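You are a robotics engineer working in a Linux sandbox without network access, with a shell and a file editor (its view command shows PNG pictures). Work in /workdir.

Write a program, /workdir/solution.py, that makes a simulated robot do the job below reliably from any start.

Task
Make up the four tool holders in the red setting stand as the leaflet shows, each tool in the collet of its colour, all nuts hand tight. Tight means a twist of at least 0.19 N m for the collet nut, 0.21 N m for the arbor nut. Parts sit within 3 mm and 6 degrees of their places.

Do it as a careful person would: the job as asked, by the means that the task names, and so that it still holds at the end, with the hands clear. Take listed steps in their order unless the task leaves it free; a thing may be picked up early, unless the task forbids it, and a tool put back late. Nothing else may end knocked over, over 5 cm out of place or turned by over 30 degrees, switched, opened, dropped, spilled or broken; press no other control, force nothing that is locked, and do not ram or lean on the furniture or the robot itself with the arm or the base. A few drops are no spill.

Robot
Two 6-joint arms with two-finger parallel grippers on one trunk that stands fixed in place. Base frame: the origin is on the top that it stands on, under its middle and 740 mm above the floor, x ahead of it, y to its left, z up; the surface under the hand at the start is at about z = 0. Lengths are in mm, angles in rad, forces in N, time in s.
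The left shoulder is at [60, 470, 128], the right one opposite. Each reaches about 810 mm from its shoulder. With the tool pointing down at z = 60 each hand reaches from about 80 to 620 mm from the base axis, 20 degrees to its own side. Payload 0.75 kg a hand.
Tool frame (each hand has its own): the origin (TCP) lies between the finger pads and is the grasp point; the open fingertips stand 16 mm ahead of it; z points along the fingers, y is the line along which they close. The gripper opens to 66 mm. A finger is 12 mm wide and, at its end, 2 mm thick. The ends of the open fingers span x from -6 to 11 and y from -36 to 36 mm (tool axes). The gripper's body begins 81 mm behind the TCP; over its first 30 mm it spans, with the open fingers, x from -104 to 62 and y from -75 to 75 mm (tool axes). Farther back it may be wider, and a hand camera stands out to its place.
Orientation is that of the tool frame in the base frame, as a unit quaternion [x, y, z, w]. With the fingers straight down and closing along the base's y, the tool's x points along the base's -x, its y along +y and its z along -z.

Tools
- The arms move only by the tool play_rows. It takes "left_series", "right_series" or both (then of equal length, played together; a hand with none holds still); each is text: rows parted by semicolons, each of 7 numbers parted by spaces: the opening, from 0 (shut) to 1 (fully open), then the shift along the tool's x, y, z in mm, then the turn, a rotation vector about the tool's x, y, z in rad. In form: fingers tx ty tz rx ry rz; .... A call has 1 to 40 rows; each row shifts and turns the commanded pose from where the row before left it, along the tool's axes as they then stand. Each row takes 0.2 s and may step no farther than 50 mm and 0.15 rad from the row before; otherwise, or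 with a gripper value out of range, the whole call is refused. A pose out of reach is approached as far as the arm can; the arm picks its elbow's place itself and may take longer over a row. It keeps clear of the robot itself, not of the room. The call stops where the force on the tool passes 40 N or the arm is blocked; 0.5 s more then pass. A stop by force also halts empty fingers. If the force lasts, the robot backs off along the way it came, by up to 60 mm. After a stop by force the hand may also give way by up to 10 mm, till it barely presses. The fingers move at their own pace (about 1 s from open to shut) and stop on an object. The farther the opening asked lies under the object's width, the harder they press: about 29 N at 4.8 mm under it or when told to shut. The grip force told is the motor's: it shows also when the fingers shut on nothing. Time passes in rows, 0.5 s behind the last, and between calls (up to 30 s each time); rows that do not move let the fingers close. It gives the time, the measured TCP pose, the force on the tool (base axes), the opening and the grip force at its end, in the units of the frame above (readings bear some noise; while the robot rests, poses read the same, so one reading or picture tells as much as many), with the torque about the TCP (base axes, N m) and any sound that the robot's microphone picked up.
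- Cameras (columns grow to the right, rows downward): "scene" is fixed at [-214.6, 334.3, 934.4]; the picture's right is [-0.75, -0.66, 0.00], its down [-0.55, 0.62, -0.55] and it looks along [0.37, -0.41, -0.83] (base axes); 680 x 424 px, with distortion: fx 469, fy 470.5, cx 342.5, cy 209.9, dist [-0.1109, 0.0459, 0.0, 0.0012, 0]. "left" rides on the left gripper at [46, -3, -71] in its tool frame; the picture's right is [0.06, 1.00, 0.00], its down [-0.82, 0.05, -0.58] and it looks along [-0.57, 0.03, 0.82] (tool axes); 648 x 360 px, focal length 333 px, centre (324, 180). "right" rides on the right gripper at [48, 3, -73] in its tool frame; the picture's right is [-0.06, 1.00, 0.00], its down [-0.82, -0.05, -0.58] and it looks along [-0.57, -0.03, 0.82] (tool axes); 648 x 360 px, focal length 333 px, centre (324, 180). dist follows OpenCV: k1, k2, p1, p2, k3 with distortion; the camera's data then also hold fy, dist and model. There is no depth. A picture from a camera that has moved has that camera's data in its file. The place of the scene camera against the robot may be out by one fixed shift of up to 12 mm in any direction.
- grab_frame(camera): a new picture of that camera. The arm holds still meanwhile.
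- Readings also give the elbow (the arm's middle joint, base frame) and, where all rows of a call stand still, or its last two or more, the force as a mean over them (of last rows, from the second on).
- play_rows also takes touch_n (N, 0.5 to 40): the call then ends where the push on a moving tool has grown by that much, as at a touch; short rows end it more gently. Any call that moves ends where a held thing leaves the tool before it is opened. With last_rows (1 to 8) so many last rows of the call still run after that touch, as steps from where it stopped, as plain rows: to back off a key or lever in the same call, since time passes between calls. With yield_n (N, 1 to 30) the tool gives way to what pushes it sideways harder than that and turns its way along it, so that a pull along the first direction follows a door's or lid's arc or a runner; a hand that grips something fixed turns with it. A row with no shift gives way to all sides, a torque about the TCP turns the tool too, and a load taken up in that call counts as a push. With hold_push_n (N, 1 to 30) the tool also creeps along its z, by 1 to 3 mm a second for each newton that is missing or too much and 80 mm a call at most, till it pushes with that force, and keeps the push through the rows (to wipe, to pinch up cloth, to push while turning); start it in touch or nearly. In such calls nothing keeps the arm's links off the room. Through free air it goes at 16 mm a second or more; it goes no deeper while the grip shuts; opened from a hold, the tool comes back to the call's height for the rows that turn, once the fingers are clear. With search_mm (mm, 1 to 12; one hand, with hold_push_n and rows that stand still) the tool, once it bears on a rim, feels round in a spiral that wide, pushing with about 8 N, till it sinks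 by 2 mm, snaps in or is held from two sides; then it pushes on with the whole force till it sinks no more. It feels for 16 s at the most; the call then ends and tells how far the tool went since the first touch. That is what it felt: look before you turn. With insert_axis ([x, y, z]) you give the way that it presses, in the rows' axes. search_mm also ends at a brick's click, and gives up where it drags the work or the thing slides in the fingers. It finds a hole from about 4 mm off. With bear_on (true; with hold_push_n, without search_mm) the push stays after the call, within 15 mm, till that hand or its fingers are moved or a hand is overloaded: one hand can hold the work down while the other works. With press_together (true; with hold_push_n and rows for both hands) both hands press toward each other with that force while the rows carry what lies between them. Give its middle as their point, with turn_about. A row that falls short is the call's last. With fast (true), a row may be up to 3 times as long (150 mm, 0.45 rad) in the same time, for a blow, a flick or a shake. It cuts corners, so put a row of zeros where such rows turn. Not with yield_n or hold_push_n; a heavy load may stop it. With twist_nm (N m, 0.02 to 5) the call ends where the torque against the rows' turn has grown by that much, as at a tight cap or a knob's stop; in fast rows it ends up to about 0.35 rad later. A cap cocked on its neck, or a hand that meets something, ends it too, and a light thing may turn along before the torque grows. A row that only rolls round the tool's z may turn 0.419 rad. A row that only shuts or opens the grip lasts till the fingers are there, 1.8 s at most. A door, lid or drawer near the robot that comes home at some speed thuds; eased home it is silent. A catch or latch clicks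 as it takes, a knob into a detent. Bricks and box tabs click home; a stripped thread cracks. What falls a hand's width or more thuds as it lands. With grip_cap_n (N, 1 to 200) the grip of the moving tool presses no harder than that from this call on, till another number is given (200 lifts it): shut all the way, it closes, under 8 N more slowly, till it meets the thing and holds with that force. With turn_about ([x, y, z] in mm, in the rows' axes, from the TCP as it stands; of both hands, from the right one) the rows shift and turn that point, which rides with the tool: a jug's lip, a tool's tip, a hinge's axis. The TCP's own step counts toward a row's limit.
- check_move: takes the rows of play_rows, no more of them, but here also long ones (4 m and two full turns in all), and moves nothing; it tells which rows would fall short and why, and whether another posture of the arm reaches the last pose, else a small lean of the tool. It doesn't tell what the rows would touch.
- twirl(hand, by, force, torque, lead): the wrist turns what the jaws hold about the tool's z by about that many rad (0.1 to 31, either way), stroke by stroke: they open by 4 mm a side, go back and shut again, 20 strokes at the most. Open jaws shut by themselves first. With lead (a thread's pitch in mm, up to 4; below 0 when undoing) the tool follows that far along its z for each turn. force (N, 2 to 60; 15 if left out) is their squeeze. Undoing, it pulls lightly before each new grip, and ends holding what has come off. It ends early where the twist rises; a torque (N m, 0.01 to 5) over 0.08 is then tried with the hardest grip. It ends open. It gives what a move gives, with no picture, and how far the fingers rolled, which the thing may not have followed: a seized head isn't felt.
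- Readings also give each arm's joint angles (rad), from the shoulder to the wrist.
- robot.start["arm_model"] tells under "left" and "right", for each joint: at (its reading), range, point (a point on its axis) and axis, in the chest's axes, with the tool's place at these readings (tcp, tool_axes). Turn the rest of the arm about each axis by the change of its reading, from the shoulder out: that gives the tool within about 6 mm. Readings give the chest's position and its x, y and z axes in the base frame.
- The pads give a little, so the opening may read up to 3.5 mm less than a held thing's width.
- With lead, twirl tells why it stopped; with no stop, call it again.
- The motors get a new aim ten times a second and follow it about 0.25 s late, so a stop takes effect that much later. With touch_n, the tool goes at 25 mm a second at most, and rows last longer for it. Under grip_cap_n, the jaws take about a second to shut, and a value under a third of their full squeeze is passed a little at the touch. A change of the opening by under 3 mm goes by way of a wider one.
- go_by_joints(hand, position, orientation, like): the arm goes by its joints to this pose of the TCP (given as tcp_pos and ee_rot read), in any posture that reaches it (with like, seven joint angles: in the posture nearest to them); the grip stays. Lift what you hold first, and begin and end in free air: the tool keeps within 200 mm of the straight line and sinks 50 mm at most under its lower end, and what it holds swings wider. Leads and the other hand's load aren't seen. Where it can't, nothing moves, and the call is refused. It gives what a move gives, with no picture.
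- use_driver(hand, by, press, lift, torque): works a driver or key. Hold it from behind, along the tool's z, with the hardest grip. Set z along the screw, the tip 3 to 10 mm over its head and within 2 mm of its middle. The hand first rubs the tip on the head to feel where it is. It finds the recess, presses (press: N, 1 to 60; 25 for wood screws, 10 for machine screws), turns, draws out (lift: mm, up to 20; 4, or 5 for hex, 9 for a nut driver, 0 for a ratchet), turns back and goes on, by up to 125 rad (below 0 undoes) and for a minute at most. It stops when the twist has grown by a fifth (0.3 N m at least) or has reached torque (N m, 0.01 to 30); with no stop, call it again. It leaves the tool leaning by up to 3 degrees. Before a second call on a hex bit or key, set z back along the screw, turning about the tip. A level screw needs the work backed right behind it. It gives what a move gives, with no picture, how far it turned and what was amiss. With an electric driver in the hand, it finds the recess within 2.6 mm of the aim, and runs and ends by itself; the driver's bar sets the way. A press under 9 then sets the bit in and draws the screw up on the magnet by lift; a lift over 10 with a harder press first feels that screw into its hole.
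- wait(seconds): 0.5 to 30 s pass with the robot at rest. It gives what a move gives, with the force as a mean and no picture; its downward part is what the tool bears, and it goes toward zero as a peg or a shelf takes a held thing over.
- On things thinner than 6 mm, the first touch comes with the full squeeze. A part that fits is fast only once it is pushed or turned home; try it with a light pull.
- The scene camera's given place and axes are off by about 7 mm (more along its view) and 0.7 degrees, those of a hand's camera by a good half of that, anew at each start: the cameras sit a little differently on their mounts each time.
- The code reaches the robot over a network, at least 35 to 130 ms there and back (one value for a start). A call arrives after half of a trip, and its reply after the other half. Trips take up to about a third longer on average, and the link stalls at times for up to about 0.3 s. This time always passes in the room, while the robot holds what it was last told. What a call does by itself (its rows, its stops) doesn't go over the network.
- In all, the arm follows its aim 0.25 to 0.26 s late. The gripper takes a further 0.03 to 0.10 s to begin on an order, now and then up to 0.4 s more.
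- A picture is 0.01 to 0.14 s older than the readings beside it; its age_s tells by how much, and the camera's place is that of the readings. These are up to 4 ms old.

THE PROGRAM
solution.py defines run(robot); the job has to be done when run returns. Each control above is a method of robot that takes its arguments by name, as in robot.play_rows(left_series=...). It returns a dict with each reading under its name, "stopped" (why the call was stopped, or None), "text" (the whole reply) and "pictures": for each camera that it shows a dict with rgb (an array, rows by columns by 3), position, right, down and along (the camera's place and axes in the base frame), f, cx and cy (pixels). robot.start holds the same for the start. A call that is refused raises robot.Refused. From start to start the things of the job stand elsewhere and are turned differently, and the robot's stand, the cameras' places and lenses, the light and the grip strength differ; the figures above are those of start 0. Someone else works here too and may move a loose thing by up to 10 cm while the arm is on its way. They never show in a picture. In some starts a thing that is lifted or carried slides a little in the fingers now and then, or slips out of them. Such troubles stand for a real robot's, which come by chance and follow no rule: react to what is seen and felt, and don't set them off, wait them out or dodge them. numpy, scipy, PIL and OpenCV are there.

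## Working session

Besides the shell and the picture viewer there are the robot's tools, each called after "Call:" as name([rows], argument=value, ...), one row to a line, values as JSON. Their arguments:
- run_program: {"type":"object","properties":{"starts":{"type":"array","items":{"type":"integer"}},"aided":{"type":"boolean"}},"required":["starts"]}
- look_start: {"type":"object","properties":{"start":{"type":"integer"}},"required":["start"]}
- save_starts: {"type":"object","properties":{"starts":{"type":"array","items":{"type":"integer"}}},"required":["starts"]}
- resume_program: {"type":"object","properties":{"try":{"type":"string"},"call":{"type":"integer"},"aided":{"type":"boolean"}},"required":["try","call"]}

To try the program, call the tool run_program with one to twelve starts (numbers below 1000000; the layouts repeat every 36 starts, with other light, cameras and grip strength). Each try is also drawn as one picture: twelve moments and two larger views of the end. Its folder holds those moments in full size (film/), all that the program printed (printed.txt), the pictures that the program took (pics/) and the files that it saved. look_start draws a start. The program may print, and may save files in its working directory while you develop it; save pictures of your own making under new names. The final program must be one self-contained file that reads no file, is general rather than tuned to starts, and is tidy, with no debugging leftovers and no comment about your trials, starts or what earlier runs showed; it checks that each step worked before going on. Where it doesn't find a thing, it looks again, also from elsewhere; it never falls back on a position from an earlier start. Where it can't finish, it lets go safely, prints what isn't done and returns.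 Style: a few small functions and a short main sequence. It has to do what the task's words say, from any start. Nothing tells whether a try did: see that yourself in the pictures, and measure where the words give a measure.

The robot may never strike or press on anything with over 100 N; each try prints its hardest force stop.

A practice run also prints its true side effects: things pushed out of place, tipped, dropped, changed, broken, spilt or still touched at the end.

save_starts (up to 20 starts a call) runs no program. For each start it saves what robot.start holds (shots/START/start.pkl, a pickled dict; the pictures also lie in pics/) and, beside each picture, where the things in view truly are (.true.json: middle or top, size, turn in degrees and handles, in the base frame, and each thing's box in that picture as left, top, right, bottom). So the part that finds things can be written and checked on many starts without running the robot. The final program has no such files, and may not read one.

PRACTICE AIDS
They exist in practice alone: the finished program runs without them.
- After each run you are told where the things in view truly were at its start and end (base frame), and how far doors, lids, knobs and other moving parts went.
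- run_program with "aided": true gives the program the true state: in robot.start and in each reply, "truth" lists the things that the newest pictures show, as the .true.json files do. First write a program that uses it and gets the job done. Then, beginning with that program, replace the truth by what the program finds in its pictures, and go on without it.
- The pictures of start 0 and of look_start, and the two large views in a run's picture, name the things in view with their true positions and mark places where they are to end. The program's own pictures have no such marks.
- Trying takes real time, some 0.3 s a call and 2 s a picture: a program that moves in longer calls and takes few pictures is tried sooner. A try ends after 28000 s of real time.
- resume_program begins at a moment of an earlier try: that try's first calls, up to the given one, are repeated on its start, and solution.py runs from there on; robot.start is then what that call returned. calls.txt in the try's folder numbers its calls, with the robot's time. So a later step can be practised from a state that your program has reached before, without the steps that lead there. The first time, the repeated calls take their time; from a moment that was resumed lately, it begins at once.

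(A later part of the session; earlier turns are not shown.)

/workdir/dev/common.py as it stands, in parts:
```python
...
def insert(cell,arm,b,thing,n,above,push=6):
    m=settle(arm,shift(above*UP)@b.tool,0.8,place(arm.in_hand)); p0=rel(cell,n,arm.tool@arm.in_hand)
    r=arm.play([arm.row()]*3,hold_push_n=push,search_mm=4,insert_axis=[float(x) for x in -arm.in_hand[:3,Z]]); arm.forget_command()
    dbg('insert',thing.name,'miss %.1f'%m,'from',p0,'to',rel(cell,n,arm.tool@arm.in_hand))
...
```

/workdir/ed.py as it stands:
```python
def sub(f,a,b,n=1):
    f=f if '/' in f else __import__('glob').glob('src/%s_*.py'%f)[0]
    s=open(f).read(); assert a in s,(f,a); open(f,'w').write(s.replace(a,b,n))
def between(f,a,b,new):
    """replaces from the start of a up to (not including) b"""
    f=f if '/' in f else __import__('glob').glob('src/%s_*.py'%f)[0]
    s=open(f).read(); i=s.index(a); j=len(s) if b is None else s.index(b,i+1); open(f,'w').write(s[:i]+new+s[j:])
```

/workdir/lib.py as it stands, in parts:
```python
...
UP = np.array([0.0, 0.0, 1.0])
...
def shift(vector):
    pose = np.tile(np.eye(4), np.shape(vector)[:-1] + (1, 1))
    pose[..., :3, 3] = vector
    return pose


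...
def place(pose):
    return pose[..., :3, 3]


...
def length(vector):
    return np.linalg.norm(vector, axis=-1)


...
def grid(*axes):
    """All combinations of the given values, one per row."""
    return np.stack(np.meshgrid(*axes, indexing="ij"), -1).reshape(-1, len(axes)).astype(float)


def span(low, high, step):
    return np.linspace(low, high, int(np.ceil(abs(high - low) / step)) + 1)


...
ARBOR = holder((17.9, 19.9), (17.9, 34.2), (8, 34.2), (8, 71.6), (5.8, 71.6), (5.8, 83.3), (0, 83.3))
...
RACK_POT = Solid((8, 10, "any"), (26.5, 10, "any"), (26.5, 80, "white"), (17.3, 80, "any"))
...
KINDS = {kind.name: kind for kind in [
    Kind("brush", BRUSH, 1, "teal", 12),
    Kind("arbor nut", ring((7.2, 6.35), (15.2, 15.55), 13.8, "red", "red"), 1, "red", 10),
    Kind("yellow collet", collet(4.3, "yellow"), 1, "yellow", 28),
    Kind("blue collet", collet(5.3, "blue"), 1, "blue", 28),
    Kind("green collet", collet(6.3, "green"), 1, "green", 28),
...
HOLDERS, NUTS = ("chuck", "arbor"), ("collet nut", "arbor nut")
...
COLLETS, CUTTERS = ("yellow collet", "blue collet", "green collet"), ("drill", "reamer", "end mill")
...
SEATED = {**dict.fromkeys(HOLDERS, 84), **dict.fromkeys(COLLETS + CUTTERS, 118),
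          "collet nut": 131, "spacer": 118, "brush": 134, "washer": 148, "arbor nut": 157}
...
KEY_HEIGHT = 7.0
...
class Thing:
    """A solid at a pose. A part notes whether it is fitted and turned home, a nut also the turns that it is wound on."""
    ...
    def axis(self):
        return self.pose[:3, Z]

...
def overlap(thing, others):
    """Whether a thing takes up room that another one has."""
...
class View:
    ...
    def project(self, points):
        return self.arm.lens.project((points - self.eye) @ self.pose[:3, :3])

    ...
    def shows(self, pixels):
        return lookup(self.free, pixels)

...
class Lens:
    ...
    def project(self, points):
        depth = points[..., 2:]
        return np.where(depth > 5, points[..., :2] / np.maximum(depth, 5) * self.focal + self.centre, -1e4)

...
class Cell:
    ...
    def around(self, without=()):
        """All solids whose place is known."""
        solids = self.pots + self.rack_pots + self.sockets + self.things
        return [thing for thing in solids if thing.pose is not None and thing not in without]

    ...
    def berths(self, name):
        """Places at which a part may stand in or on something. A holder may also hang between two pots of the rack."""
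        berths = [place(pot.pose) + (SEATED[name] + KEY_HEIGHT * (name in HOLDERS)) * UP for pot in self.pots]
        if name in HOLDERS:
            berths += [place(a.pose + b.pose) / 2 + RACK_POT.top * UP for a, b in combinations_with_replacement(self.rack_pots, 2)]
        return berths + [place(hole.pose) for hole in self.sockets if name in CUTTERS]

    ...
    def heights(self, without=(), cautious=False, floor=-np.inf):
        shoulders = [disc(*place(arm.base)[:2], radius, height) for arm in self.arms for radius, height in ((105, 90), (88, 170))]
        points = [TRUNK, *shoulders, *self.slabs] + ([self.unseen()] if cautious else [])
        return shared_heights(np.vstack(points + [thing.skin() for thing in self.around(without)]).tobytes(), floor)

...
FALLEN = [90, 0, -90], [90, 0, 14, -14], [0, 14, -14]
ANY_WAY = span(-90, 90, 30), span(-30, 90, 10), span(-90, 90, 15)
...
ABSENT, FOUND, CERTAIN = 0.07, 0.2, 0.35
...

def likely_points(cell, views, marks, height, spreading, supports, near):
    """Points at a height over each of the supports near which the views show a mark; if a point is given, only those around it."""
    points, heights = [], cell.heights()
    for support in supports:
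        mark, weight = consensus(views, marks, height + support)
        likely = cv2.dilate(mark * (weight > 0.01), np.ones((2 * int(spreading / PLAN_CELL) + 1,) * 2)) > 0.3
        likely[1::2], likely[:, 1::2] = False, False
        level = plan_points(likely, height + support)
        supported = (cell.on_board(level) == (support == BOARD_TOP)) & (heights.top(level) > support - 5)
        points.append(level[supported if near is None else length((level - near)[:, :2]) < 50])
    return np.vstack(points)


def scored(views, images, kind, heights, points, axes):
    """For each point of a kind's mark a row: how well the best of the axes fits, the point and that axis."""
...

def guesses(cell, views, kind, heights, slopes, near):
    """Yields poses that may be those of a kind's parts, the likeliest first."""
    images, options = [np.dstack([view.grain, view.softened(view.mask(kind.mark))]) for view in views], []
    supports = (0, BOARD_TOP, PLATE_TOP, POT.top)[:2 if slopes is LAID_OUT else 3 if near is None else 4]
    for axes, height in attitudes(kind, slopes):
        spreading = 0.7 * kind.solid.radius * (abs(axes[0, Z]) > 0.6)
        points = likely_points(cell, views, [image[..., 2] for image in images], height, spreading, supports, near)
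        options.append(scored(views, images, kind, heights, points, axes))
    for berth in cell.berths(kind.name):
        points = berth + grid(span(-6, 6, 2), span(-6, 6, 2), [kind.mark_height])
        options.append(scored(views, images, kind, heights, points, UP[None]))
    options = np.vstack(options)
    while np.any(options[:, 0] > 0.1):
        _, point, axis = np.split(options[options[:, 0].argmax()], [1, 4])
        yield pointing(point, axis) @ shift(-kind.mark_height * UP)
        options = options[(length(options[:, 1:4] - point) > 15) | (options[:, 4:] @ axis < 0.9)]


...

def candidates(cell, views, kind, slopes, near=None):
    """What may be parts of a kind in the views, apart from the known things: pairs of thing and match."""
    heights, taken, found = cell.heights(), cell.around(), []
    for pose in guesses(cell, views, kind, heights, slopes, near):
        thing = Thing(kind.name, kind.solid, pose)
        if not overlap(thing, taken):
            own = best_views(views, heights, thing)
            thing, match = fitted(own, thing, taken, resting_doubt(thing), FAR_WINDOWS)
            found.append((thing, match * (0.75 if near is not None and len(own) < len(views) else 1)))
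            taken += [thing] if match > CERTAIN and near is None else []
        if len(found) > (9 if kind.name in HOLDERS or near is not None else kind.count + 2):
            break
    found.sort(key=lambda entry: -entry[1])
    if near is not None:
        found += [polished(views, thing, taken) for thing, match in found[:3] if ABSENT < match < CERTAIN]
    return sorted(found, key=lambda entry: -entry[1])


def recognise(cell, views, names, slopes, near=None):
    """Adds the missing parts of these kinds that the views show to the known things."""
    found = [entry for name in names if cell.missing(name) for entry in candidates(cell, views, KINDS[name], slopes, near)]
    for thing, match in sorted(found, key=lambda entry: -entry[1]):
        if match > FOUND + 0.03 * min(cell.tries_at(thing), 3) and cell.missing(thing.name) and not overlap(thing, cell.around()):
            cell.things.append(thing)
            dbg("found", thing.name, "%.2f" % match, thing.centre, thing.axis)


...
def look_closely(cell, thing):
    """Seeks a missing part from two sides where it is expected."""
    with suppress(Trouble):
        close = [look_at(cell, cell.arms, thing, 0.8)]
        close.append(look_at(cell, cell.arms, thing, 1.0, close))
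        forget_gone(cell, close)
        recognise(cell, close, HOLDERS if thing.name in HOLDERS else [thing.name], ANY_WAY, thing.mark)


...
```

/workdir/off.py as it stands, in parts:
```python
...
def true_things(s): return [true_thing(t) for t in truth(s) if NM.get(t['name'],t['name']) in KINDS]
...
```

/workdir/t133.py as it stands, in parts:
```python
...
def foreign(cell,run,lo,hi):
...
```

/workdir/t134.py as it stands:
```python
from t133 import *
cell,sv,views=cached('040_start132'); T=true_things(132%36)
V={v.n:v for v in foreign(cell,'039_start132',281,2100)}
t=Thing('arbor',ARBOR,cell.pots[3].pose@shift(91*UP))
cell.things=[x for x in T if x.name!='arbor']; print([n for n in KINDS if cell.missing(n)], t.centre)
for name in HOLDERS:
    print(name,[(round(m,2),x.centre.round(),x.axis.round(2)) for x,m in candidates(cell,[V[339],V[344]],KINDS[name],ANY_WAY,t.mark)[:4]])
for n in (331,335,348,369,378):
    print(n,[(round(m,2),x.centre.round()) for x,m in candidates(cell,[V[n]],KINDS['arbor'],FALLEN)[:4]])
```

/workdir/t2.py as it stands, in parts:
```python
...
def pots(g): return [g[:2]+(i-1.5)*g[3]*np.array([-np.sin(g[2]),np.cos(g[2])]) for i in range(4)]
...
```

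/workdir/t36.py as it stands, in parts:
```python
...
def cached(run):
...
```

```bash
cd /workdir && cat src/j_*.py
```

```text
# ---------------------------------------------------------------- looking closely

def measured(cell, views, thing):
    """A thing as near views show it, and the match. On a pot it may stand higher or lower than was thought."""
    stacked = any(thing in cell.column(pot.centre) for pot in cell.pots)
    doubt = doubt_of(0.03, [1.5, 1.5, 4]) if stacked else resting_doubt(thing)
    starts = [thing.at(shift(lift * UP) @ thing.pose) for lift in ((0, -4, 4, 8) if stacked else (0,))]
    seen, match = max((fitted(views, start, cell.around([thing]), doubt, NEAR_WINDOWS) for start in starts), key=lambda entry: entry[1])
    in_hole = seen.name in CUTTERS and seen.axis[Z] > 0.95
    if in_hole and not stacked and seen.axis[Z] > np.cos(0.05):   # so slight a lean is mostly an error of the fit
        upright = seen.at(shift(seen.mark - KINDS[seen.name].mark_height * UP))
        seen = moved_onto(views, upright, cell.around([thing]), doubt_of(0.003, [2, 2, 1]), FINE_WINDOWS)
    lowest = stacked * SEATED[seen.name] if in_hole else cell.support(seen.centre)
    seen.pose = shift(max(0, lowest - 0.5 - seen.underside()) * UP) @ seen.pose
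    dbg("look", thing.name, "pic", [view.n for view in views], "match %.2f" % match, seen.centre - thing.centre, "at", place(seen.pose), seen.axis)
    return seen, match


def end_for_end(thing):
    """A thing turned about its mark, so that it points the other way."""
    return thing.at(thing.pose @ shift(2 * KINDS[thing.name].mark_height * UP) @ spin(X, np.pi))


def cutter_merit(view, cutter):
    """How clearly a view shows a lying cutter's shank, band and flutes in this order, wherever along its axis."""
    side, solid, turns = unit(np.cross(cutter.axis, view.eye - cutter.mark)), cutter.solid, span(-0.9, 0.9, 0.2)[:, None]
    heights, facing = span(-15, solid.top + 15, 0.5), np.sin(turns) * side + np.cos(turns) * np.cross(side, cutter.axis)
    strip = sample(view.rgb, view.project(place(cutter.pose) + heights[:, None, None] * cutter.axis + solid.radius * facing)).astype(float)
    steps = np.interp(span(-12, 12, 0.5)[:, None] + [0, *BAND, solid.top], heights[2:-2], length(strip[4:] - strip[:-4]).mean(1))
    fluted = likeness(view.hsv(strip), solid.material[-3]).mean(1) * (np.abs(heights - 47) < 40) * np.sign(heights - 47)
    return np.log(steps + 5).sum(1).max() + 20 * fluted.mean()


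def tell_ends_apart(cell, arms, cutter, view):
    """Notes which way a lying cutter points. It is looked at from other sides while that is in doubt."""
    views, lead = [view], cutter_merit(view, cutter) - cutter_merit(view, end_for_end(cutter))
    while abs(lead) < 1.5 and len(views) < 3:
        views.append(look_at(cell, arms, cutter, 1.1, views))
        seen, _ = measured(cell, views[-1:], cutter)
        lead += cutter_merit(views[-1], seen) - cutter_merit(views[-1], end_for_end(seen))
    dbg("merit lead %.2f" % lead, len(views))
    if lead < 0:
        cutter.pose = end_for_end(cutter).pose


def inspect(cell, arms, thing):
    """Looks at a thing from close by and notes how it stands. One that is gone is sought anew."""
    views = []
    while len(views) < 3:
        views.append(look_at(cell, arms, thing, 0.6 if thing.axis[Z] > 0.95 else 0.9, views))
        seen, match = measured(cell, views[-1:], thing)
        if match > FOUND:
            thing.pose = seen.pose
            if thing.name in CUTTERS and abs(thing.axis[Z]) < 0.7:
                tell_ends_apart(cell, arms, thing, views[-1])
            trn(thing)
            return views[-1]
    trn(thing)
    cell.forget(thing, thing.centre)
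    seek_missing(cell, earlier=views)
    raise Trouble("the %s was not where it had been" % thing.name)


def tell_holders_apart(cell):
    """Looks at the holders from close by: which are real, which way round they lie and which is the arbor."""
    readings = []
    for thing in cell.loose(HOLDERS):
        try:
            view = look_at(cell, cell.arms, thing, 0.9)
        except Trouble:
            continue
        cell.things.remove(thing)
        fits = {name: max((measured(cell, [view], Thing(name, KINDS[name].solid, pose)) for pose in (thing.pose, end_for_end(thing).pose)),
                          key=lambda entry: entry[1]) for name in HOLDERS}
        best, match = max(fits.values(), key=lambda entry: entry[1])
        if match > FOUND and not overlap(best, cell.things):
            cell.things.append(best)
            readings.append((fits["arbor"][1] - fits["chuck"][1], best, fits))
    for rank, (lead, best, fits) in enumerate(sorted(readings, key=lambda entry: -entry[0])):
        cell.things.remove(best)
        name = "arbor" if rank == 0 and (lead > 0 or len(readings) == 4) else "chuck"
        cell.things.append(fits[name][0])
        dbg("holder", name, "lead %.2f" % lead, fits[name][0].centre)


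def fit_load(view, arm, starts, doubt):
    """The motion of the held part, in the tool's frame, that fits a view best, and the share of its edges found."""
    fits = []
    for twist in starts:
        start = view.tool @ from_twist(twist)
        pose, _, share = fit_edges([view], [arm.held.at(start @ arm.in_hand)], [], start, doubt, NEAR_WINDOWS)
        fits.append((inverse(view.tool) @ pose, share - 0.03 * length(twist * [2, 1, 2, 0.1, 0.1, 0.1])))
    return max(fits, key=lambda entry: entry[1])


def slide_of(view, cutter):
    """How far a held cutter has slid along its axis. This is sought if its band should show and does not."""
    def merit(slide):
        start = cutter.at(cutter.pose @ shift(slide * UP))
        pose, _, share = fit_edges([view], [start], [], start.pose, doubt_of(0.002, [1, 1, 2]), NEAR_WINDOWS)
        return share * (1 + colour_fit([view], cutter.at(pose), [])) + 0.15 * (slide == 0)

    seen_end_on = length(np.cross(cutter.axis, unit(view.eye - cutter.mark))) < 0.36
    return 0 if seen_end_on or colour_fit([view], cutter, []) > 0.6 else max(range(-20, 13, 4), key=merit)


def look_at_load(arm):
    """Measures how the part sits in the hand, where it may have swung or slid. Returns the view."""
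    if not arm.holds():
        raise Trouble("the %s has slipped out" % arm.held.name)
    view, name, none = arm.look(), arm.held.name, [0]
    if name in CUTTERS:
        dbg("slide", slide_of(view, arm.load))
        arm.in_hand = arm.in_hand @ shift(slide_of(view, arm.load) * UP)
    swings = span(-0.3, 0.3, 0.1) if name in HOLDERS else (0, -0.15, 0.15) if name in COLLETS else none
    doubt = doubt_of([0.01, 0.08 if len(swings) > 1 else 0.005, 0.01], [2, 0.5, 2])
    motion, share = fit_load(view, arm, grid(none, swings, none, none, none, none), doubt)
    if share < 0.42 and name not in CUTTERS:
        swings, slides = span(-1.2, 1.2, 0.12) if name in HOLDERS else span(-0.45, 0.45, 0.15), (-6, 0, 6)
        wider = fit_load(view, arm, grid(none, swings, none, slides, none, slides), doubt_of([0.05, 0.08, 0.05], [3, 0.5, 3]))
        dbg("wider %.2f -> %.2f" % (share, wider[1]))
        motion, share = wider if wider[1] > share + (0.05 if name in HOLDERS else 0.2) else (motion, share)
    dbg("load", name, "pic", view.n, "share %.2f gap %.1f" % (share, arm.gap), to_twist(motion) * [57, 57, 57, 1, 1, 1])
    if share > 0.25:
        arm.in_hand = motion @ arm.in_hand
    elif name in HOLDERS:
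        raise Trouble("the %s does not show in the hand" % name)
    dbg("believed", arm.load.centre, "tilt %.1f" % np.degrees(np.arccos(arm.load.axis[Z])))
    trn(arm.load)
    return view


def sighted(view, where, load):
    """The pose of a place as this view has it; that takes out what is left of the arm's errors."""
    pose, _, share = fit_edges([view], where.column, [load], where.pose, doubt_of(0.002, [2, 2, 1]), (10, 6, 3, 2))
    dbg("target share %.2f" % share, place(pose) - place(where.pose))
    return pose if share > 0.2 else where.pose


# ---------------------------------------------------------------- taking and giving

def close_to(arm):
    return lambda joints: 2 * length(joints - arm.joints)


def centred(held):
    """The pose of a part in the hand once the flat pads have closed on its sides or on its ends."""
    endwise = abs(held.axis[Y]) > 0.7
    axis = unit(held.axis * ([0, 1, 0] if endwise else [1, 0, 1]))
    return pointing(held.centre * [1, 0, 1], axis) @ shift(-held.solid.middle * UP)


def approach(cell, thing, plan, earlier=()):
    """Brings the open fingers around a part, with a last look from above it. Returns the tool's pose there."""
    arm, planned = plan.arm, thing.at(thing.pose)
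    view = cell.look_from(arm, arm.solve(plan.hover), plan.opening)
    if thing.name not in CUTTERS and view.shows(view.project(thing.mark)) and measured(cell, [view], thing)[1] < ABSENT:
        earlier, view = (), inspect(cell, [arm], thing)
        if length(thing.centre - planned.centre) > 6:
            raise Trouble("the %s has moved" % thing.name)
        arm.opening = plan.opening
        cell.move(arm, arm.solve(plan.hover))
    thing.pose = measured(cell, [*earlier, view], thing)[0].pose
    tool = thing.pose @ inverse(planned.pose) @ plan.tool
    arm.set_opening(plan.opening)
    settle(arm, shift(min(30, thing.top() - thing.underside() + 5) * UP) @ tool, 2.0)
    if settle(arm, tool, 1.5, step=8) > 4:
        raise Trouble("the fingers do not get around the %s" % thing.name)
    return tool


def close_on(arm, thing, grip):
    arm.grip = grip
    arm.set_opening(0)
    dbg("gripped", thing.name, arm.side, "h %.0f tilt %.0f gap %.1f" % (grip.height, np.degrees(grip.tilt), arm.gap))
    if not arm.holds():
        raise Trouble("the fingers missed the %s" % thing.name)


def pick(cell, thing, plan, view):
    arm = plan.arm
    tool = approach(cell, thing, plan, [view] if view.arm is arm else [])
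    try:
        close_on(arm, thing, plan.grip)
    except Trouble:
        cell.forget(thing, thing.centre)
        raise
    cell.vain_tries.clear()
    arm.take(thing, centred(thing.at(inverse(arm.tool) @ thing.pose)))
    for hole in cell.column(thing.foot):
        if hole in cell.sockets and thing.name in CUTTERS:
            hole.solid, hole.pose[:2, 3] = socket(thing.solid.radius), arm.load.foot[:2]
    thing.pose = None
    glide(arm, tool @ inverse(plan.tool) @ plan.hover, 10)
    look_at_load(arm)


def shove(cell, thing):
    """Pushes a part that cannot be taken where it lies. It is then sought anew."""
    plan, push = plan_shove(cell, thing)
    dbg("SHOVE", thing.name, plan.arm.side, "cost %.1f" % plan.cost, place(push), "tool", place(plan.tool), plan.tool[:3, Z])
    plan.arm.set_opening(plan.opening)
    cell.move(plan.arm, plan.arm.solve(plan.hover))
    cell.forget(thing, place(push) + thing.centre)
    if settle(plan.arm, plan.tool, 2.0, step=8) < 8:
        glide(plan.arm, push @ plan.tool, 5, free=False)
        glide(plan.arm, shift(-10 * unit(place(push))) @ push @ plan.tool, 5)
    lift_to(plan.arm, plan.hover[Z, 3], 10)
    trn(thing)
    look_closely(cell, thing.at(shift(0.6 * place(push)) @ thing.pose))


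def giving_stance(arm, where, prefer):
    plan = stance(arm, arm.grip, where, arm.in_hand, prefer)
    if plan is None:
        raise Trouble("the %s cannot be given as it is held" % arm.held.name)
    return plan


def carry(cell, arm, where):
    """Takes the held part over a place and sights on that. Returns the stance for giving it there."""
    wound_back = arm.held.name in NUTS and where.column
    plan = giving_stance(arm, where, lambda joints: 3 * np.abs(joints[:, 5] + 2.3) if wound_back else 0.1 * np.abs(joints[:, 5]))
    for _ in range(4):
        cell.move(arm, arm.solve(plan.hover), 0.6 if arm.held.name in HOLDERS else 0.9)
        before = arm.in_hand
        view = look_at_load(arm)
        plan = giving_stance(arm, where, close_to(arm))
        if before[:3, Z] @ arm.in_hand[:3, Z] > 0.998:
            break
    if where.column:
        plan.move_by(sighted(view, where, arm.load) @ inverse(where.pose))
    return plan


def slide_in(arm, plan, where):
    """Lowers the held part step by step. Where it is held up, it feels for its hole. Tells whether it got down."""
    def miss():
        return place(arm.load.pose) - place(plan.tool @ arm.in_hand)

    down = max(8, where.mouth - 16) if arm.held.name in COLLETS + CUTTERS else 4.5
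    for _ in range(10):
        level = miss()[Z] - 10 if miss()[Z] > 13 else 0
        glide(arm, plan.raised(level), 5, free=False)
        dbg("slid to %.0f" % level, miss())
        if miss()[Z] > max(level + 4.5, down) and where.column:
            arm.play([arm.row()] * 3, hold_push_n=6, search_mm=4, insert_axis=(-arm.in_hand[:3, Z]).tolist())
            dbg("felt in", miss())
            level = level if miss()[Z] > down else 0
        if miss()[Z] > max(level + 4.5, down) or miss()[Z] < -8 or length(miss()[:2]) > (7 if level else 13):
            return False
        if level == 0 or miss()[Z] > level + 4.5:
            return True
    return False


def lower_holder(arm, plan, where, foot):
    """Lowers a holder's taper into a pot. A holder that meets the rim swings in the fingers, so that is checked on the way."""
    before = arm.in_hand
    if settle(arm, plan.raised(where.mouth - 15), 2.0, foot, 6) > 6:
        return False
    look_at_load(arm)
    plan.move_by(plan.tool @ before @ inverse(plan.tool @ arm.in_hand))
    return before[:3, Z] @ arm.in_hand[:3, Z] > np.cos(0.1) and settle(arm, plan.tool, 1.5, step=8) < 5


def over_mouth(arm, where):
    return place(arm.load.pose)[Z] - place(where.pose)[Z] - where.mouth


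def feel_for_slide(arm, plan, where, foot):
    """Lowers a cutter to just over its hole. If it touches much sooner, it has slid in the fingers, and that is noted."""
    settle(arm, plan.raised(where.mouth + 20), 1.5, foot)
    glide(arm, plan.raised(where.mouth + 4), 4, free=False)
    height = over_mouth(arm, where)
    dbg("over the hole %.1f" % height)
    if height > 10:
        arm.in_hand = arm.in_hand @ shift(-height * UP)
        plan.move_by(shift(height * UP))


def sinks_in(arm, where):
    """Presses a cutter on, as long as it gives way. Tells whether it got well into its hole."""
    before = np.inf
    while -7 < over_mouth(arm, where) < before - 1.2:
        before = over_mouth(arm, where)
        dbg("  step 0", [before])
        arm.press_on(-4 * UP)
    return over_mouth(arm, where) <= -7


def peck(arm, plan, where, foot):
    """Tries a cutter on its hole at spots around the aim. It is lifted in between, since rubbing would swing it in the fingers."""
    ahead = unit(np.cross(plan.tool[:3, Y], UP))
    for out, aside in ((0, 0), (1.7, 0), (-1.7, 0), (0, 1.5), (0, -1.5), (3.2, 0), (-3.2, 0)):
        aim = shift(out * ahead + aside * plan.tool[:3, Y])
        settle(arm, aim @ plan.raised(where.mouth + 5), 0.9, foot)
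        glide(arm, aim @ plan.raised(where.mouth - 8), 3, free=False)
        if sinks_in(arm, where):
            dbg("peck", out, aside, place(arm.load.pose) - place(plan.tool @ arm.in_hand))
            plan.move_by(aim)
            return True
        dbg("peck", out, aside, place(arm.load.pose) - place(plan.tool @ arm.in_hand))
    return False


def lower(arm, plan, where):
    """Takes the held part from above its place down into it. Tells whether it got there."""
    name, foot = arm.held.name, arm.held.at(arm.in_hand).foot
    if name in CUTTERS and where.column:
        feel_for_slide(arm, plan, where, foot)
        return peck(arm, plan, where, foot) and slide_in(arm, plan, where)
    if settle(arm, plan.raised(where.mouth + 4), 2.0 if name in HOLDERS else 0.9, foot) > 4:
        return False
    if name in HOLDERS and where.column:
        return lower_holder(arm, plan, where, foot)
    if name == "collet nut" and where.column:
        settle(arm, plan.raised(10), 0.9, foot, 10)
    return slide_in(arm, plan, where)


def let_go(arm, plan, where):
    thing = arm.held
    arm.release(plan.opening + 2 * max(0, length((place(arm.tool) - place(plan.tool))[:2]) - 3))
    arm.take(None, None)
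    dbg("let go", place(arm.tool) - place(plan.tool))
    drop = LET_GO[thing.name] - SEATED[thing.name] - KEY_HEIGHT * (thing.name in HOLDERS)
    thing.pose = shift(-drop * bool(where.column) * UP) @ where.pose


def lift_to(arm, height, step=15.0, free=True):
    """Moves the tool straight up toward a height, as far as the arm reaches."""
    poses = shift(np.linspace(0, height - arm.tool[Z, 3], 20)[:, None] * UP) @ arm.tool
    glide(arm, poses[max(np.flatnonzero(~np.isnan(arm.solve(poses)[:, 0])), default=0)], step, free)


def deliver(cell, arm, where):
    """Puts the held part in a place. A nut is screwed on there."""
    for _ in range(3):
        plan = carry(cell, arm, where)
        if lower(arm, plan, where):
            break
        dbg("not in", place(inverse(where.pose) @ arm.load.pose))
        trn(arm.load)
        lift_to(arm, plan.hover[Z, 3], 8, False)
    else:
        raise Trouble("the %s does not go in" % arm.held.name)
    dbg("put at", place(inverse(where.pose) @ arm.load.pose))
    trn(arm.load)
    if arm.held.name in NUTS and where.column:
        nut = arm.held
        nut.pose = plan.tool @ arm.in_hand
        arm.take(None, None)
        screw_on(arm, nut)
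        lift_to(arm, plan.hover[Z, 3])
    else:
        let_go(arm, plan, where)
        glide(arm, plan.raised(25))
        glide(arm, plan.hover)


# ---------------------------------------------------------------- turning

NUT_PITCH, WRIST_END = 1.5, 2.8
# Twist read at the wrist (N m), with about 0.1 of its own friction: the aim, and the least that counts as tight.
TWIST_AIM, TWIST_LEAST = 0.45, 0.33


def centre_on(arm, nut):
    heading = spin(Z, np.arctan2(arm.tool[Y, X], arm.tool[X, X]))
    if settle(arm, shift(place(nut.pose) + GRIPS[nut.name][0].height * UP) @ heading @ spin(X, np.pi)) > 4:
        raise Trouble("the fingers do not get around the %s" % nut.name)


def regrip(arm, nut, way):
    """Winds the open hand back and closes it on a nut, with the wrist's axis on the nut's."""
    if length((place(arm.tool) - place(nut.pose))[:2]) > 4:
        centre_on(arm, nut)
    arm.roll(-way * WRIST_END - arm.reading[5])
    centre_on(arm, nut)
    close_on(arm, nut, GRIPS[nut.name][0])


def stroke(arm, nut, way, twist):
    """Turns a nut on (way 1) or off (way -1) as far as the wrist goes, and lets go. Tells whether the twist stopped it."""
    if arm.opening > 0:
        regrip(arm, nut, way)
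    glide(arm, shift(-(1 + 2.5 * way) * UP) @ arm.tool, free=False)
    before = arm.reading[5]
    stopped = arm.roll(way * WRIST_END - before, 0.2, twist_nm=twist)
    nut.wound = max(nut.wound + (arm.reading[5] - before) / (2 * np.pi), 0)
    dbg("stroke, wound %.2f" % nut.wound, stopped, place(arm.tool) - place(nut.pose), "gap", arm.gap)
    nut.pose[Z, 3] = max(LET_GO[nut.name] - NUT_PITCH * nut.wound, SEATED[nut.name])
    arm.release(arm.grip.width + 14)
    dbg("  released", place(arm.tool) - place(nut.pose))
    trn(nut)
    return stopped


def tighten(arm, nut):
    """Turns a nut on in small steps, which never run back, and lets go. Tells whether it bore enough twist."""
    regrip(arm, nut, 1)
    twists = [0.0]
    while len(twists) < 16 and twists[-1] < TWIST_AIM:
        arm.roll(0.04, 0.025)
        twists.append(-arm.torque @ arm.told[:3, Z])
    dbg("tighten", np.array(twists), "gap", arm.gap)
    arm.release(arm.grip.width + 14)
    trn(nut)
    return max(twists) > TWIST_LEAST


def screw_on(arm, nut):
    for _ in range(14):
        if stroke(arm, nut, 1, 0.25) and tighten(arm, nut):
            nut.turned = True
            return
    raise Trouble("the %s does not get tight" % nut.name)


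def screw_off(arm, nut):
    """Turns a nut back till it lies loose on the end of its thread."""
    for _ in range(int(nut.wound * np.pi / WRIST_END) + 2):
        stroke(arm, nut, -1, 2.0)
    nut.wound = 0.0


def turn_onto_keys(arm, holder):
    """Turns a holder in its pot, bearing down lightly, till the pot's keys drop into its slots."""
    close_on(arm, holder, GRIPS[holder.name][0])
    roll = arm.row(np.array([0, 0, -0.14 * np.sign(arm.joints[5]), 0, 0, 0]))
    arm.play([arm.row()] * 3 + [roll] * 25, twist_nm=0.25, hold_push_n=4)
    arm.release(OPEN)
    dbg("keyed, released", place(arm.tool) - place(holder.pose))
    holder.pose, holder.turned = shift((SEATED[holder.name] - place(holder.pose)[Z]) * UP) @ holder.pose, True


def turn(cell, thing, action):
    """Brings the handier arm's fingers around an upright part, with the wrist wound up, and lets it turn the part."""
    where = Place(cell, thing, thing.pose, 45)
    plans = [stance(arm, GRIPS[thing.name][0], where, prefer=lambda joints: 20 * (np.abs(joints[:, 5]) < 0.9)) for arm in cell.arms]
    if not any(plans):
        raise Trouble("no arm can turn the %s" % thing.name)
    plan = min(filter(None, plans), key=lambda plan: plan.cost + effort(plan.arm, plan.arm.solve(plan.hover)))
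    approach(cell, thing, plan)
    action(plan.arm, thing)
    lift_to(plan.arm, plan.hover[Z, 3])


# ---------------------------------------------------------------- the job

def rise(arm, height):
    try:
        glide(arm, arm.tool_at(raised(arm, arm.joints, height)), 10, free=False)
    except Trouble:
        arm.play([arm.row(np.r_[0, 0, 0, 10 * arm.tool[Z, :3]])] * 3)
        arm.forget_command()


def set_down(cell, arm):
    """Puts the held part wherever it can wait."""
    places = [Place(cell, arm.held, pose, 45) for pose in resting_poses(cell, arm.held)]
    places = [where for where in places if fit_for_pot(arm.held, arm.grip) or not where.column]
    options = [(plan.cost, where) for where in places if (plan := stance(arm, arm.grip, where, arm.in_hand))]
    if not options:
        raise Trouble("there is no place for the %s" % arm.held.name)
    deliver(cell, arm, min(options, key=lambda option: option[0])[1])


def lay_down(cell, arm):
    """Lowers the held part onto a free spot of the table, however it hangs in the fingers."""
    spots = np.array(table_spots(cell, arm.held, 6)).reshape(-1, 1, 1, 3)
    tools = (shift(spots + 150 * UP) @ spin(Z, circle(12))[:, None] @ spin(Y, np.pi + np.array([0.5, 0, -0.6, -1.1]))).reshape(-1, 4, 4)
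    joints = arm.solve(tools, 0.1)
    cost = 5 * np.abs((tools @ arm.in_hand)[:, Z, Z]) * (arm.held.name in HOLDERS + CUTTERS) + effort(arm, joints) / 3
    cost += 0 * arm.solve(shift(-130 * UP) @ tools)[:, 0] + 10 * (arm_clearance(arm, cell.heights(), np.nan_to_num(joints), OPEN) < 25)
    if np.isfinite(cost).any():
        cell.move(arm, joints[np.nanargmin(cost)], 0.6)
    descend(arm)


def recover(cell, arm):
    """Frees a hand after a mishap and lifts it clear."""
    arm.play([arm.row()] * 2)
    for way_down in (set_down, lay_down):
        if arm.held is not None and arm.holds():
            try:
                rise(arm, 50)
                if arm.holds():
                    way_down(cell, arm)
            except Trouble as trouble:
                dbg("TROUBLE in recover", trouble)
                print("Putting down:", trouble)
    if arm.held is not None:
        cell.forget(arm.held, arm.load.centre)
    arm.release(max(arm.opening, arm.gap + 12))
    arm.take(None, None)
    rise(arm, 50)


def best_move(cell, name, pot):
    """The loose part of a kind that gets to a pot most easily, with the plan for its next move."""
    plans = [(plan_move(cell, thing, pot), thing) for thing in cell.loose([name])]
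    return min(plans, key=lambda entry: entry[0][0], default=((np.inf, None, None), None))


def move_on(cell, name, pot):
    """Moves a part into its pot, or to a place from which it can get there."""
    seek_missing(cell, name)
    (_, take, _), thing = best_move(cell, name, pot)
    if thing is None:
        raise Lost("The %s is not to be found." % name)
    view = inspect(cell, cell.arms if take is None else [take.arm], thing)
    cost, take, where = plan_move(cell, thing, pot)
    cell.vain_tries.append(thing.centre)
    if take is None or cell.tries_at(thing) % (4 if take.cost < 20 else 3) == 0 and not cell.column(thing.foot, [thing]):
        return shove(cell, thing)
    dbg("PLAN", name, "cost %.1f take %.1f" % (cost, take.cost), "from", thing.centre, "to", place(where.pose), where.pose[:3, Z])
    if thing.wound:
        return turn(cell, thing, screw_off)
    thing.turned = False
    pick(cell, thing, take, view)
    deliver(cell, take.arm, where)


def seated(cell, thing, pot):
    """Turns a part home where that is needed, and checks by a look that it sits in its place."""
    if thing.name in HOLDERS + NUTS and not thing.turned:
        turn(cell, thing, turn_onto_keys if thing.name in HOLDERS else screw_on)
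    inspect(cell, cell.arms, thing)
    seat = pot.pose @ shift(SEATED[thing.name] * UP)
    dbg("SEAT", thing.name, place(thing.pose) - place(seat), "tilt %.1f" % np.degrees(np.arccos(thing.axis[Z])))
    jammed = thing.name in NUTS and NUT_PITCH * thing.wound < LET_GO[thing.name] - SEATED[thing.name] - 3.5
    if length(place(thing.pose) - place(seat)) < 4 and thing.axis[Z] > np.cos(0.1) and not jammed:
        thing.pose, thing.fitted = seat, True
    return thing.fitted


def free_hands(cell):
    for arm in cell.arms:
        if not cell.parked(arm) or arm.held is not None:
            recover(cell, arm)


def persist(cell, tries, step, *arguments):
    """Repeats a step till it reports success. After a mishap the hands are freed first."""
    for _ in range(tries):
        try:
            if step(cell, *arguments):
                return True
        except (Trouble, ValueError) as trouble:
            dbg("TROUBLE", trouble, __import__("traceback").format_exc() * isinstance(trouble, ValueError))
            print("Starting over:", trouble)
            free_hands(cell)
    return False


def prepare(cell):
    """Calibrates the arms and finds the fixtures and the parts."""
    cell.things = []
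    views = [view for arm in cell.arms for view in calibrate(cell, arm)]
    survey(cell, views)
    checkpoint(cell, "survey")
    tell_holders_apart(cell)
    seek_missing(cell, earlier=views)
    return True


def advance(cell, name, pot):
    """Takes a part of a kind one move nearer to its place on a pot. Tells whether one sits there now."""
    if any(seated(cell, thing, pot) for thing in cell.column(pot.centre) if thing.name == name):
        return True
    move_on(cell, name, pot)
    return False


def hardship(cell, name, number):
    """How awkward it is to take the next part for a pot; below some level all are alike."""
    take = best_move(cell, name, cell.pots[number])[0][1]
    return np.inf if take is None else max(take.cost, 8)


def assemble(cell, to_do):
    """Fits the parts in the leaflet's order, as far as it can. Of the holders, those that lie free go first."""
    while to_do:
        holders = [job for job in to_do if job[0] in HOLDERS]
        name, number = min(holders, key=lambda job: hardship(cell, *job)) if len(holders) > 1 else to_do[0]
        if not persist(cell, 70, advance, name, cell.pots[number]):
            return
        to_do.remove((name, number))
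        dbg("DONE", name, number)


def withdraw(cell):
    for arm in cell.arms:
        cell.park(arm)
    return True


# Each part with the number of its pot, T4 being the first.
LEAFLET = [("arbor", 3), ("chuck", 2), ("chuck", 1), ("chuck", 0),
           ("yellow collet", 0), ("blue collet", 1), ("green collet", 2),
           ("drill", 0), ("reamer", 1), ("end mill", 2),
           ("collet nut", 0), ("collet nut", 1), ("collet nut", 2),
           ("spacer", 3), ("brush", 3), ("washer", 3), ("arbor nut", 3)]


def run(robot):
    cell, to_do = Cell(robot), list(LEAFLET)
    try:
        if persist(cell, 3, prepare):
            assemble(cell, to_do)
    except Lost as lost:
        print(lost)
    persist(cell, 3, withdraw)
    if to_do:
        print("Not done:", ", ".join(f"{name} at T{number + 4}" for name, number in to_do))
    else:
        print("All four holders are made up.")
```

```bash
cd /workdir && cat > tmp/e100.py <<'EOF'
import sys; sys.path.insert(0,'.')
from ed import *
sub('f','''        berths = [place(pot.pose) + (SEATED[name] + KEY_HEIGHT * (name in HOLDERS)) * UP for pot in self.pots]
        if name in HOLDERS:
''','''        berths = [place(pot.pose) + SEATED[name] * UP for pot in self.pots]
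        if name in HOLDERS:
            berths += [berth + KEY_HEIGHT * UP for berth in berths]
''')
sub('f','"""Places at which a part may stand in or on something. A holder may also hang between two pots of the rack."""','"""Places at which a part may stand in or on something. A holder may also rest on the keys, or hang between two pots of the rack."""')
sub('h','''def likely_points(cell, views, marks, height, spreading, supports, near):
    """Points at a height over each of the supports near which the views show a mark; if a point is given, only those around it."""''','''def likely_points(cell, views, marks, height, spreading, supports, suspect):
    """Points at a height over each of the supports near which the views show a mark; if there is a suspect, only those around it."""''')
sub('h','supported if near is None else length((level - near)[:, :2]) < 50','supported if suspect is None else length((level - suspect.mark)[:, :2]) < 50')
sub('h','''def guesses(cell, views, kind, heights, slopes, near):
    """Yields poses that may be those of a kind's parts, the likeliest first."""
''','''def guesses(cell, views, kind, heights, slopes, suspect):
    """Yields poses that may be those of a kind's parts, the likeliest first."""
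    if suspect is not None:
        yield suspect.pose
''')
sub('h','3 if near is None else 4]','3 if suspect is None else 4]')
sub('h','height, spreading, supports, near)\n        options','height, spreading, supports, suspect)\n        options')
sub('h','def candidates(cell, views, kind, slopes, near=None):','def candidates(cell, views, kind, slopes, suspect=None):')
sub('h','guesses(cell, views, kind, heights, slopes, near):\n        thing','guesses(cell, views, kind, heights, slopes, suspect):\n        thing')
sub('h','0.75 if near is not None and','0.75 if suspect is not None and')
sub('h','match > CERTAIN and near is None else','match > CERTAIN and suspect is None else')
sub('h','(9 if kind.name in HOLDERS or near is not None else kind.count + 2)','(10 if suspect is not None else 9 if kind.name in HOLDERS else kind.count + 2)')
sub('h','    if near is not None:\n        found +=','    if suspect is not None:\n        found +=')
sub('h','def recognise(cell, views, names, slopes, near=None):','def recognise(cell, views, names, slopes, suspect=None):')
sub('h','KINDS[name], slopes, near)]','KINDS[name], slopes, suspect)]')
sub('h','ANY_WAY, thing.mark)','ANY_WAY, thing)')
EOF
python tmp/e100.py; grep -n "near" src/h_*.py | cut -c1-140; cat src/[a-z]_*.py > lib.py
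sed -i 's/ANY_WAY,t.mark)/ANY_WAY,t)/' t134.py; python t134.py; grep -n "berths" src/*.py | cut -c1-150
```

```text
41:    """How good a view is for each point: near, from above and unhidden."""
50:    """Points at a height over each of the supports near which the views show a mark; if there is a suspect, only those around it."""
242:    """Forgets the loose parts that near views should show but do not. Cutters show too faintly for that."""
244:        near = [view for view in views if length(view.eye - thing.centre) < 330]
245:        near = best_views(near, cell.heights([thing]), thing) if near else []
246:        if near and fitted(near, thing, cell.around([thing]), resting_doubt(thing), NEAR_WINDOWS)[1] < ABSENT:
['blue collet', 'arbor'] [ 298.7  -197.7    97.65]
chuck [(np.float64(0.23), array([ 292., -200.,   85.]), array([0.25, 0.1 , 0.96])), (np.float64(0.13), array([ 298., -198.,   84.]), array([0., 0., 1.])), (np.float64(0.02), array([ 315., -216.,   80.]), array([-0.37,  0.34,  0.87])), (np.float64(0.0), array([ 269., -200.,   81.]), array([0.51, 0.03, 0.86]))]
arbor [(np.float64(0.48), array([ 296., -199.,  100.]), array([0., 0., 1.])), (np.float64(0.18), array([ 297., -202.,   91.]), array([-0.14,  0.37,  0.92])), (np.float64(0.16), array([ 298., -205.,   91.]), array([-0.19,  0.47,  0.86])), (np.float64(0.05), array([ 259., -180.,  153.]), array([0.36, 0.36, 0.86]))]
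331 [(np.float64(0.0), array([ 264., -249.,   24.])), (np.float64(0.0), array([ 308., -249.,   24.])), (np.float64(0.0), array([ 295., -242.,   23.])), (np.float64(0.0), array([ 310., -241.,   25.]))]
335 [(np.float64(0.44), array([ 296., -200.,   98.])), (np.float64(0.06), array([ 292., -238.,   37.])), (np.float64(0.05), array([ 271., -243.,   36.])), (np.float64(0.05), array([ 260., -242.,   23.]))]
348 [(np.float64(0.09), array([  89., -370.,   24.])), (np.float64(0.07), array([  97., -376.,   25.])), (np.float64(0.06), array([ 143., -389.,   24.])), (np.float64(0.04), array([ 118., -377.,   23.]))]
369 [(np.float64(0.07), array([ 159., -479.,   24.])), (np.float64(0.02), array([ 515., -231.,   35.])), (np.float64(0.01), array([ 518., -214.,   37.])), (np.float64(0.0), array([ 264., -245.,   36.]))]
378 [(np.float64(0.44), array([ 300., -200.,   91.])), (np.float64(0.05), array([ 124., -386.,   24.])), (np.float64(0.05), array([  98., -378.,   24.])), (np.float64(0.05), array([  15., -375.,   24.]))]
src/f_cell.py:34:    def berths(self, name):
src/f_cell.py:36:        berths = [place(pot.pose) + SEATED[name] * UP for pot in self.pots]
src/f_cell.py:38:            berths += [berth + KEY_HEIGHT * UP for berth in berths]
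src/f_cell.py:39:            berths += [place(a.pose + b.pose) / 2 + RACK_POT.top * UP for a, b in combinations_with_replacement(self.rack_pots, 2)]
src/f_cell.py:40:        return berths + [place(hole.pose) for hole in self.sockets if name in CUTTERS]
src/h_parts.py:86:    for berth in cell.berths(kind.name):
```

```bash
cd /workdir && grep -n -A14 "^def overlap" src/*.py | cut -c1-190; cat > t135.py <<'EOF'
from t133 import *
cell,sv,views=cached('040_start132'); T=true_things(132%36)
V={v.n:v for v in foreign(cell,'039_start132',281,2100)}
t=Thing('arbor',ARBOR,cell.pots[3].pose@shift(91*UP))
cell.things=[x for x in T if x.name!='arbor']
for ns,sus in (((348,),None),((369,),None),((339,344),t)):
    k=0
    for pose in guesses(cell,[V[n] for n in ns],KINDS['arbor'],cell.heights(),ANY_WAY if sus else FALLEN,sus):
        x=Thing('arbor',ARBOR,pose)
        if length(x.centre-t.centre)<40: print(ns,k,(place(pose)-place(t.pose)).round(),x.axis.round(2),overlap(x,cell.around()))
        k+=1
        if k>14: break
EOF
python t135.py
```

```text
src/b_solids.py:216:def overlap(thing, others):
src/b_solids.py-217-    """Whether a thing takes up room that another one has."""
src/b_solids.py-218-    for other in others:
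src/b_solids.py-219-        if length(other.centre - thing.centre) < thing.solid.bound + other.solid.bound:
src/b_solids.py-220-            between = inverse(other.pose) @ thing.pose
src/b_solids.py-221-            inside = other.solid.holds(carried(between, thing.solid.skin)), thing.solid.holds(carried(inverse(between), other.solid.skin))
src/b_solids.py-222-            alike = other.solid is thing.solid or other.name in HOLDERS and thing.name in HOLDERS
src/b_solids.py-223-            if max(map(np.mean, inside)) > 0.08 or alike and length(other.centre - thing.centre) < max(15, 1.2 * thing.solid.radius):
src/b_solids.py-224-                return True
src/b_solids.py-225-    return False
src/b_solids.py-226-
src/b_solids.py-227-
src/b_solids.py-228-def first_hits(things, eye, rays):
src/b_solids.py-229-    """For each ray: distance, number of the thing (-1 for none), stretch and material of the first surface."""
src/b_solids.py-230-    reach = np.full(len(rays), np.inf)
(348,) 0 [-6.  2. -7.] [0. 0. 1.] True
(369,) 0 [-6.  2. -7.] [0. 0. 1.] True
(339, 344) 0 [0. 0. 0.] [0. 0. 1.] False
(339, 344) 1 [-9. -4.  2.] [0.22 0.13 0.97] True
(339, 344) 2 [4. 3. 2.] [-0.22 -0.13  0.97] True
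(339, 344) 3 [  3. -11.  -4.] [-0.17  0.47  0.87] False
(339, 344) 4 [-3.  0. 15.] [-0.   -0.26 -0.97] True
(339, 344) 5 [-8.  3. -4.] [ 0.1  -0.49  0.87] True
(339, 344) 6 [ -2.  -4. -29.] [-0.84 -0.21  0.5 ] True
(339, 344) 7 [ -9.  -1. -22.] [ 0.22 -0.13  0.97] True
(339, 344) 8 [-4.  0. 15.] [-0.22  0.13 -0.97] True
(339, 344) 9 [ 0. -4. -4.] [ 0.48  0.13 -0.87] True
(339, 344) 10 [  6.  -3. -16.] [-0.5   0.07  0.87] True
(339, 344) 14 [ -8.  -2. -16.] [-0.29 -0.41 -0.87] True
```

```bash
cd /workdir && cat > tmp/e101.py <<'EOF'
import sys; sys.path.insert(0,'.')
from ed import *
sub('f','''        berths = [place(pot.pose) + SEATED[name] * UP for pot in self.pots]
        if name in HOLDERS:
            berths += [berth + KEY_HEIGHT * UP for berth in berths]
            berths += [place(a.pose + b.pose) / 2 + RACK_POT.top * UP for a, b in combinations_with_replacement(self.rack_pots, 2)]
        return berths + [place(hole.pose) for hole in self.sockets if name in CUTTERS]
''','''        exact = [place(pot.pose) + SEATED[name] * UP for pot in self.pots]
        rough = [place(hole.pose) for hole in self.sockets if name in CUTTERS]
        if name in HOLDERS:
            exact += [berth + KEY_HEIGHT * UP for berth in exact]
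            rough += [place(a.pose + b.pose) / 2 + RACK_POT.top * UP for a, b in combinations_with_replacement(self.rack_pots, 2)]
        return np.vstack([berth + grid(span(-play, play, 2), span(-play, play, 2), [0]) for berths, play in ((exact, 2), (rough, 6)) for berth in berths])
''')
sub('h','''    for berth in cell.berths(kind.name):
        points = berth + grid(span(-6, 6, 2), span(-6, 6, 2), [kind.mark_height])
        options.append(scored(views, images, kind, heights, points, UP[None]))
''','''    options.append(scored(views, images, kind, heights, cell.berths(kind.name) + kind.mark_height * UP, UP[None]))
''')
EOF
python tmp/e101.py; cat src/[a-z]_*.py > lib.py; python t134.py
cat > t136.py <<'EOF'
from t133 import *
cell,sv,views=cached('040_start132'); T=true_things(132%36)
V={v.n:v for v in foreign(cell,'039_start132',281,2100)}
t=Thing('arbor',ARBOR,cell.pots[3].pose@shift(91*UP))
cell.things=[x for x in T if x.name!='arbor']
out=[]
for n,v in V.items():
    if v.shows(v.project(t.mark)) and len(out)<24:
        c=candidates(cell,[v],KINDS['arbor'],FALLEN)
        out.append((n,round(float(max([m for x,m in c if length(x.centre-t.centre)<15],default=0)),2)))
print(out)
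EOF
python t136.py; cp lib.py tmp/lib_new.py; cat tmp/src_038/[a-z]_*.py > lib.py; python t136.py; cp tmp/lib_new.py lib.py
```

```text
['blue collet', 'arbor'] [ 298.7  -197.7    97.65]
chuck [(np.float64(0.23), array([ 292., -200.,   85.]), array([0.25, 0.1 , 0.96])), (np.float64(0.13), array([ 298., -198.,   84.]), array([0., 0., 1.])), (np.float64(0.02), array([ 315., -216.,   80.]), array([-0.37,  0.34,  0.87])), (np.float64(0.0), array([ 269., -200.,   81.]), array([0.51, 0.03, 0.86]))]
arbor [(np.float64(0.48), array([ 296., -199.,  100.]), array([0., 0., 1.])), (np.float64(0.18), array([ 297., -202.,   91.]), array([-0.14,  0.37,  0.92])), (np.float64(0.16), array([ 298., -205.,   91.]), array([-0.19,  0.47,  0.86])), (np.float64(0.05), array([ 259., -180.,  153.]), array([0.36, 0.36, 0.86]))]
331 [(np.float64(0.0), array([ 264., -249.,   24.])), (np.float64(0.0), array([ 308., -249.,   24.])), (np.float64(0.0), array([ 295., -242.,   23.])), (np.float64(0.0), array([ 310., -241.,   25.]))]
335 [(np.float64(0.44), array([ 296., -200.,   98.])), (np.float64(0.06), array([ 292., -238.,   37.])), (np.float64(0.05), array([ 271., -243.,   36.])), (np.float64(0.05), array([ 260., -242.,   23.]))]
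348 [(np.float64(0.44), array([ 295., -198.,   98.])), (np.float64(0.09), array([  89., -370.,   24.])), (np.float64(0.07), array([  97., -376.,   25.])), (np.float64(0.06), array([ 143., -389.,   24.]))]
369 [(np.float64(0.07), array([ 159., -479.,   24.])), (np.float64(0.02), array([ 515., -231.,   35.])), (np.float64(0.01), array([ 518., -214.,   37.])), (np.float64(0.0), array([ 264., -245.,   36.]))]
378 [(np.float64(0.44), array([ 300., -200.,   91.])), (np.float64(0.05), array([ 124., -386.,   24.])), (np.float64(0.05), array([  98., -378.,   24.])), (np.float64(0.05), array([  15., -375.,   24.]))]
[(281, 0.48), (299, 0.46), (303, 0.48), (307, 0.4), (331, 0.0), (335, 0.44), (339, 0.48), (344, 0.0), (348, 0.44), (369, 0.0), (373, 0.0), (378, 0.44), (394, 0.17), (407, 0.0), (434, 0.47), (478, 0.0), (495, 0.26), (520, 0.0), (589, 0.0), (600, 0.48), (604, 0.48), (609, 0.46), (613, 0.45), (617, 0.48)]
[(281, 0.48), (299, 0.45), (303, 0.47), (307, 0.46), (331, 0.0), (335, 0.44), (339, 0.49), (344, 0.46), (348, 0.44), (369, 0.57), (373, 0.0), (378, 0.43), (394, 0.45), (407, 0.0), (434, 0.47), (478, 0.0), (495, 0.26), (520, 0.0), (589, 0.0), (600, 0.48), (604, 0.48), (609, 0.46), (613, 0.45), (617, 0.48)]
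```

```bash
cd /workdir && cat > tmp/e102.py <<'EOF'
import sys; sys.path.insert(0,'.')
from ed import *
sub('f','''        return np.vstack([berth + grid(span(-play, play, 2), span(-play, play, 2), [0]) for berths, play in ((exact, 2), (rough, 6)) for berth in berths])
''','''        return np.vstack(exact + [berth + grid(span(-6, 6, 2), span(-6, 6, 2), [0]) for berth in rough])
''')
EOF
python tmp/e102.py; cat src/[a-z]_*.py > lib.py; python t136.py; python t134.py | head -3
```

```text
[(281, 0.47), (299, 0.46), (303, 0.47), (307, 0.46), (331, 0.0), (335, 0.44), (339, 0.48), (344, 0.0), (348, 0.14), (369, 0.0), (373, 0.0), (378, 0.44), (394, 0.22), (407, 0.0), (434, 0.47), (478, 0.0), (495, 0.25), (520, 0.0), (589, 0.0), (600, 0.48), (604, 0.48), (609, 0.46), (613, 0.45), (617, 0.48)]
['blue collet', 'arbor'] [ 298.7  -197.7    97.65]
chuck [(np.float64(0.23), array([ 292., -200.,   85.]), array([0.25, 0.1 , 0.96])), (np.float64(0.13), array([ 298., -198.,   84.]), array([0., 0., 1.])), (np.float64(0.02), array([ 315., -216.,   80.]), array([-0.37,  0.34,  0.87])), (np.float64(0.0), array([ 269., -200.,   81.]), array([0.51, 0.03, 0.86]))]
arbor [(np.float64(0.48), array([ 296., -199.,  100.]), array([0., 0., 1.])), (np.float64(0.18), array([ 297., -202.,   91.]), array([-0.14,  0.37,  0.92])), (np.float64(0.16), array([ 298., -205.,   91.]), array([-0.19,  0.47,  0.86])), (np.float64(0.05), array([ 259., -180.,  153.]), array([0.36, 0.36, 0.86]))]
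```

```bash
cd /workdir && cp tmp/src_038/f_cell.py src/f_cell.py && cat > tmp/e103.py <<'EOF'
import sys; sys.path.insert(0,'.')
from ed import *
sub('h','''    options.append(scored(views, images, kind, heights, cell.berths(kind.name) + kind.mark_height * UP, UP[None]))
''','''    for berth in cell.berths(kind.name):
        points = berth + grid(span(-6, 6, 2), span(-6, 6, 2), [kind.mark_height])
        options.append(scored(views, images, kind, heights, points, UP[None]))
''')
EOF
python tmp/e103.py; cat src/[a-z]_*.py > lib.py; diff -r src tmp/src_038 | grep -c '^<'
cat > t137.py <<'EOF'
from t133 import *
cell,sv,views=cached('040_start132'); T=true_things(132%36)
V={v.n:v for v in foreign(cell,'039_start132',281,2100)}
base=[x for x in T if x.name!='arbor']
for n in (335,348,369,378):
    cell.things=list(base)
    s,m=candidates(cell,[V[n]],KINDS['arbor'],FALLEN)[0]
    recognise(cell,[V[339],V[344]],HOLDERS,ANY_WAY,s)
    print(n,round(m,2),[(x.name,place(x.pose).round(),x.axis.round(2)) for x in cell.things if x not in base])
EOF
python t137.py 2>&1 | grep -v found; grep -n "look_closely(" src/*.py | cut -c1-140
```

```text
17
335 0.44 [('arbor', array([ 296., -199.,   94.]), array([0.01, 0.  , 1.  ]))]
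348 0.44 [('arbor', array([ 296., -199.,   94.]), array([0.01, 0.  , 1.  ]))]
369 0.57 [('arbor', array([ 296., -199.,   92.]), array([0., 0., 1.]))]
378 0.43 [('arbor', array([ 296., -199.,   94.]), array([0.01, 0.  , 1.  ]))]
src/h_parts.py:251:def look_closely(cell, thing):
src/h_parts.py:267:            look_closely(cell, thing)
src/j_work.py:210:    look_closely(cell, thing.at(shift(0.6 * place(push)) @ thing.pose))
```

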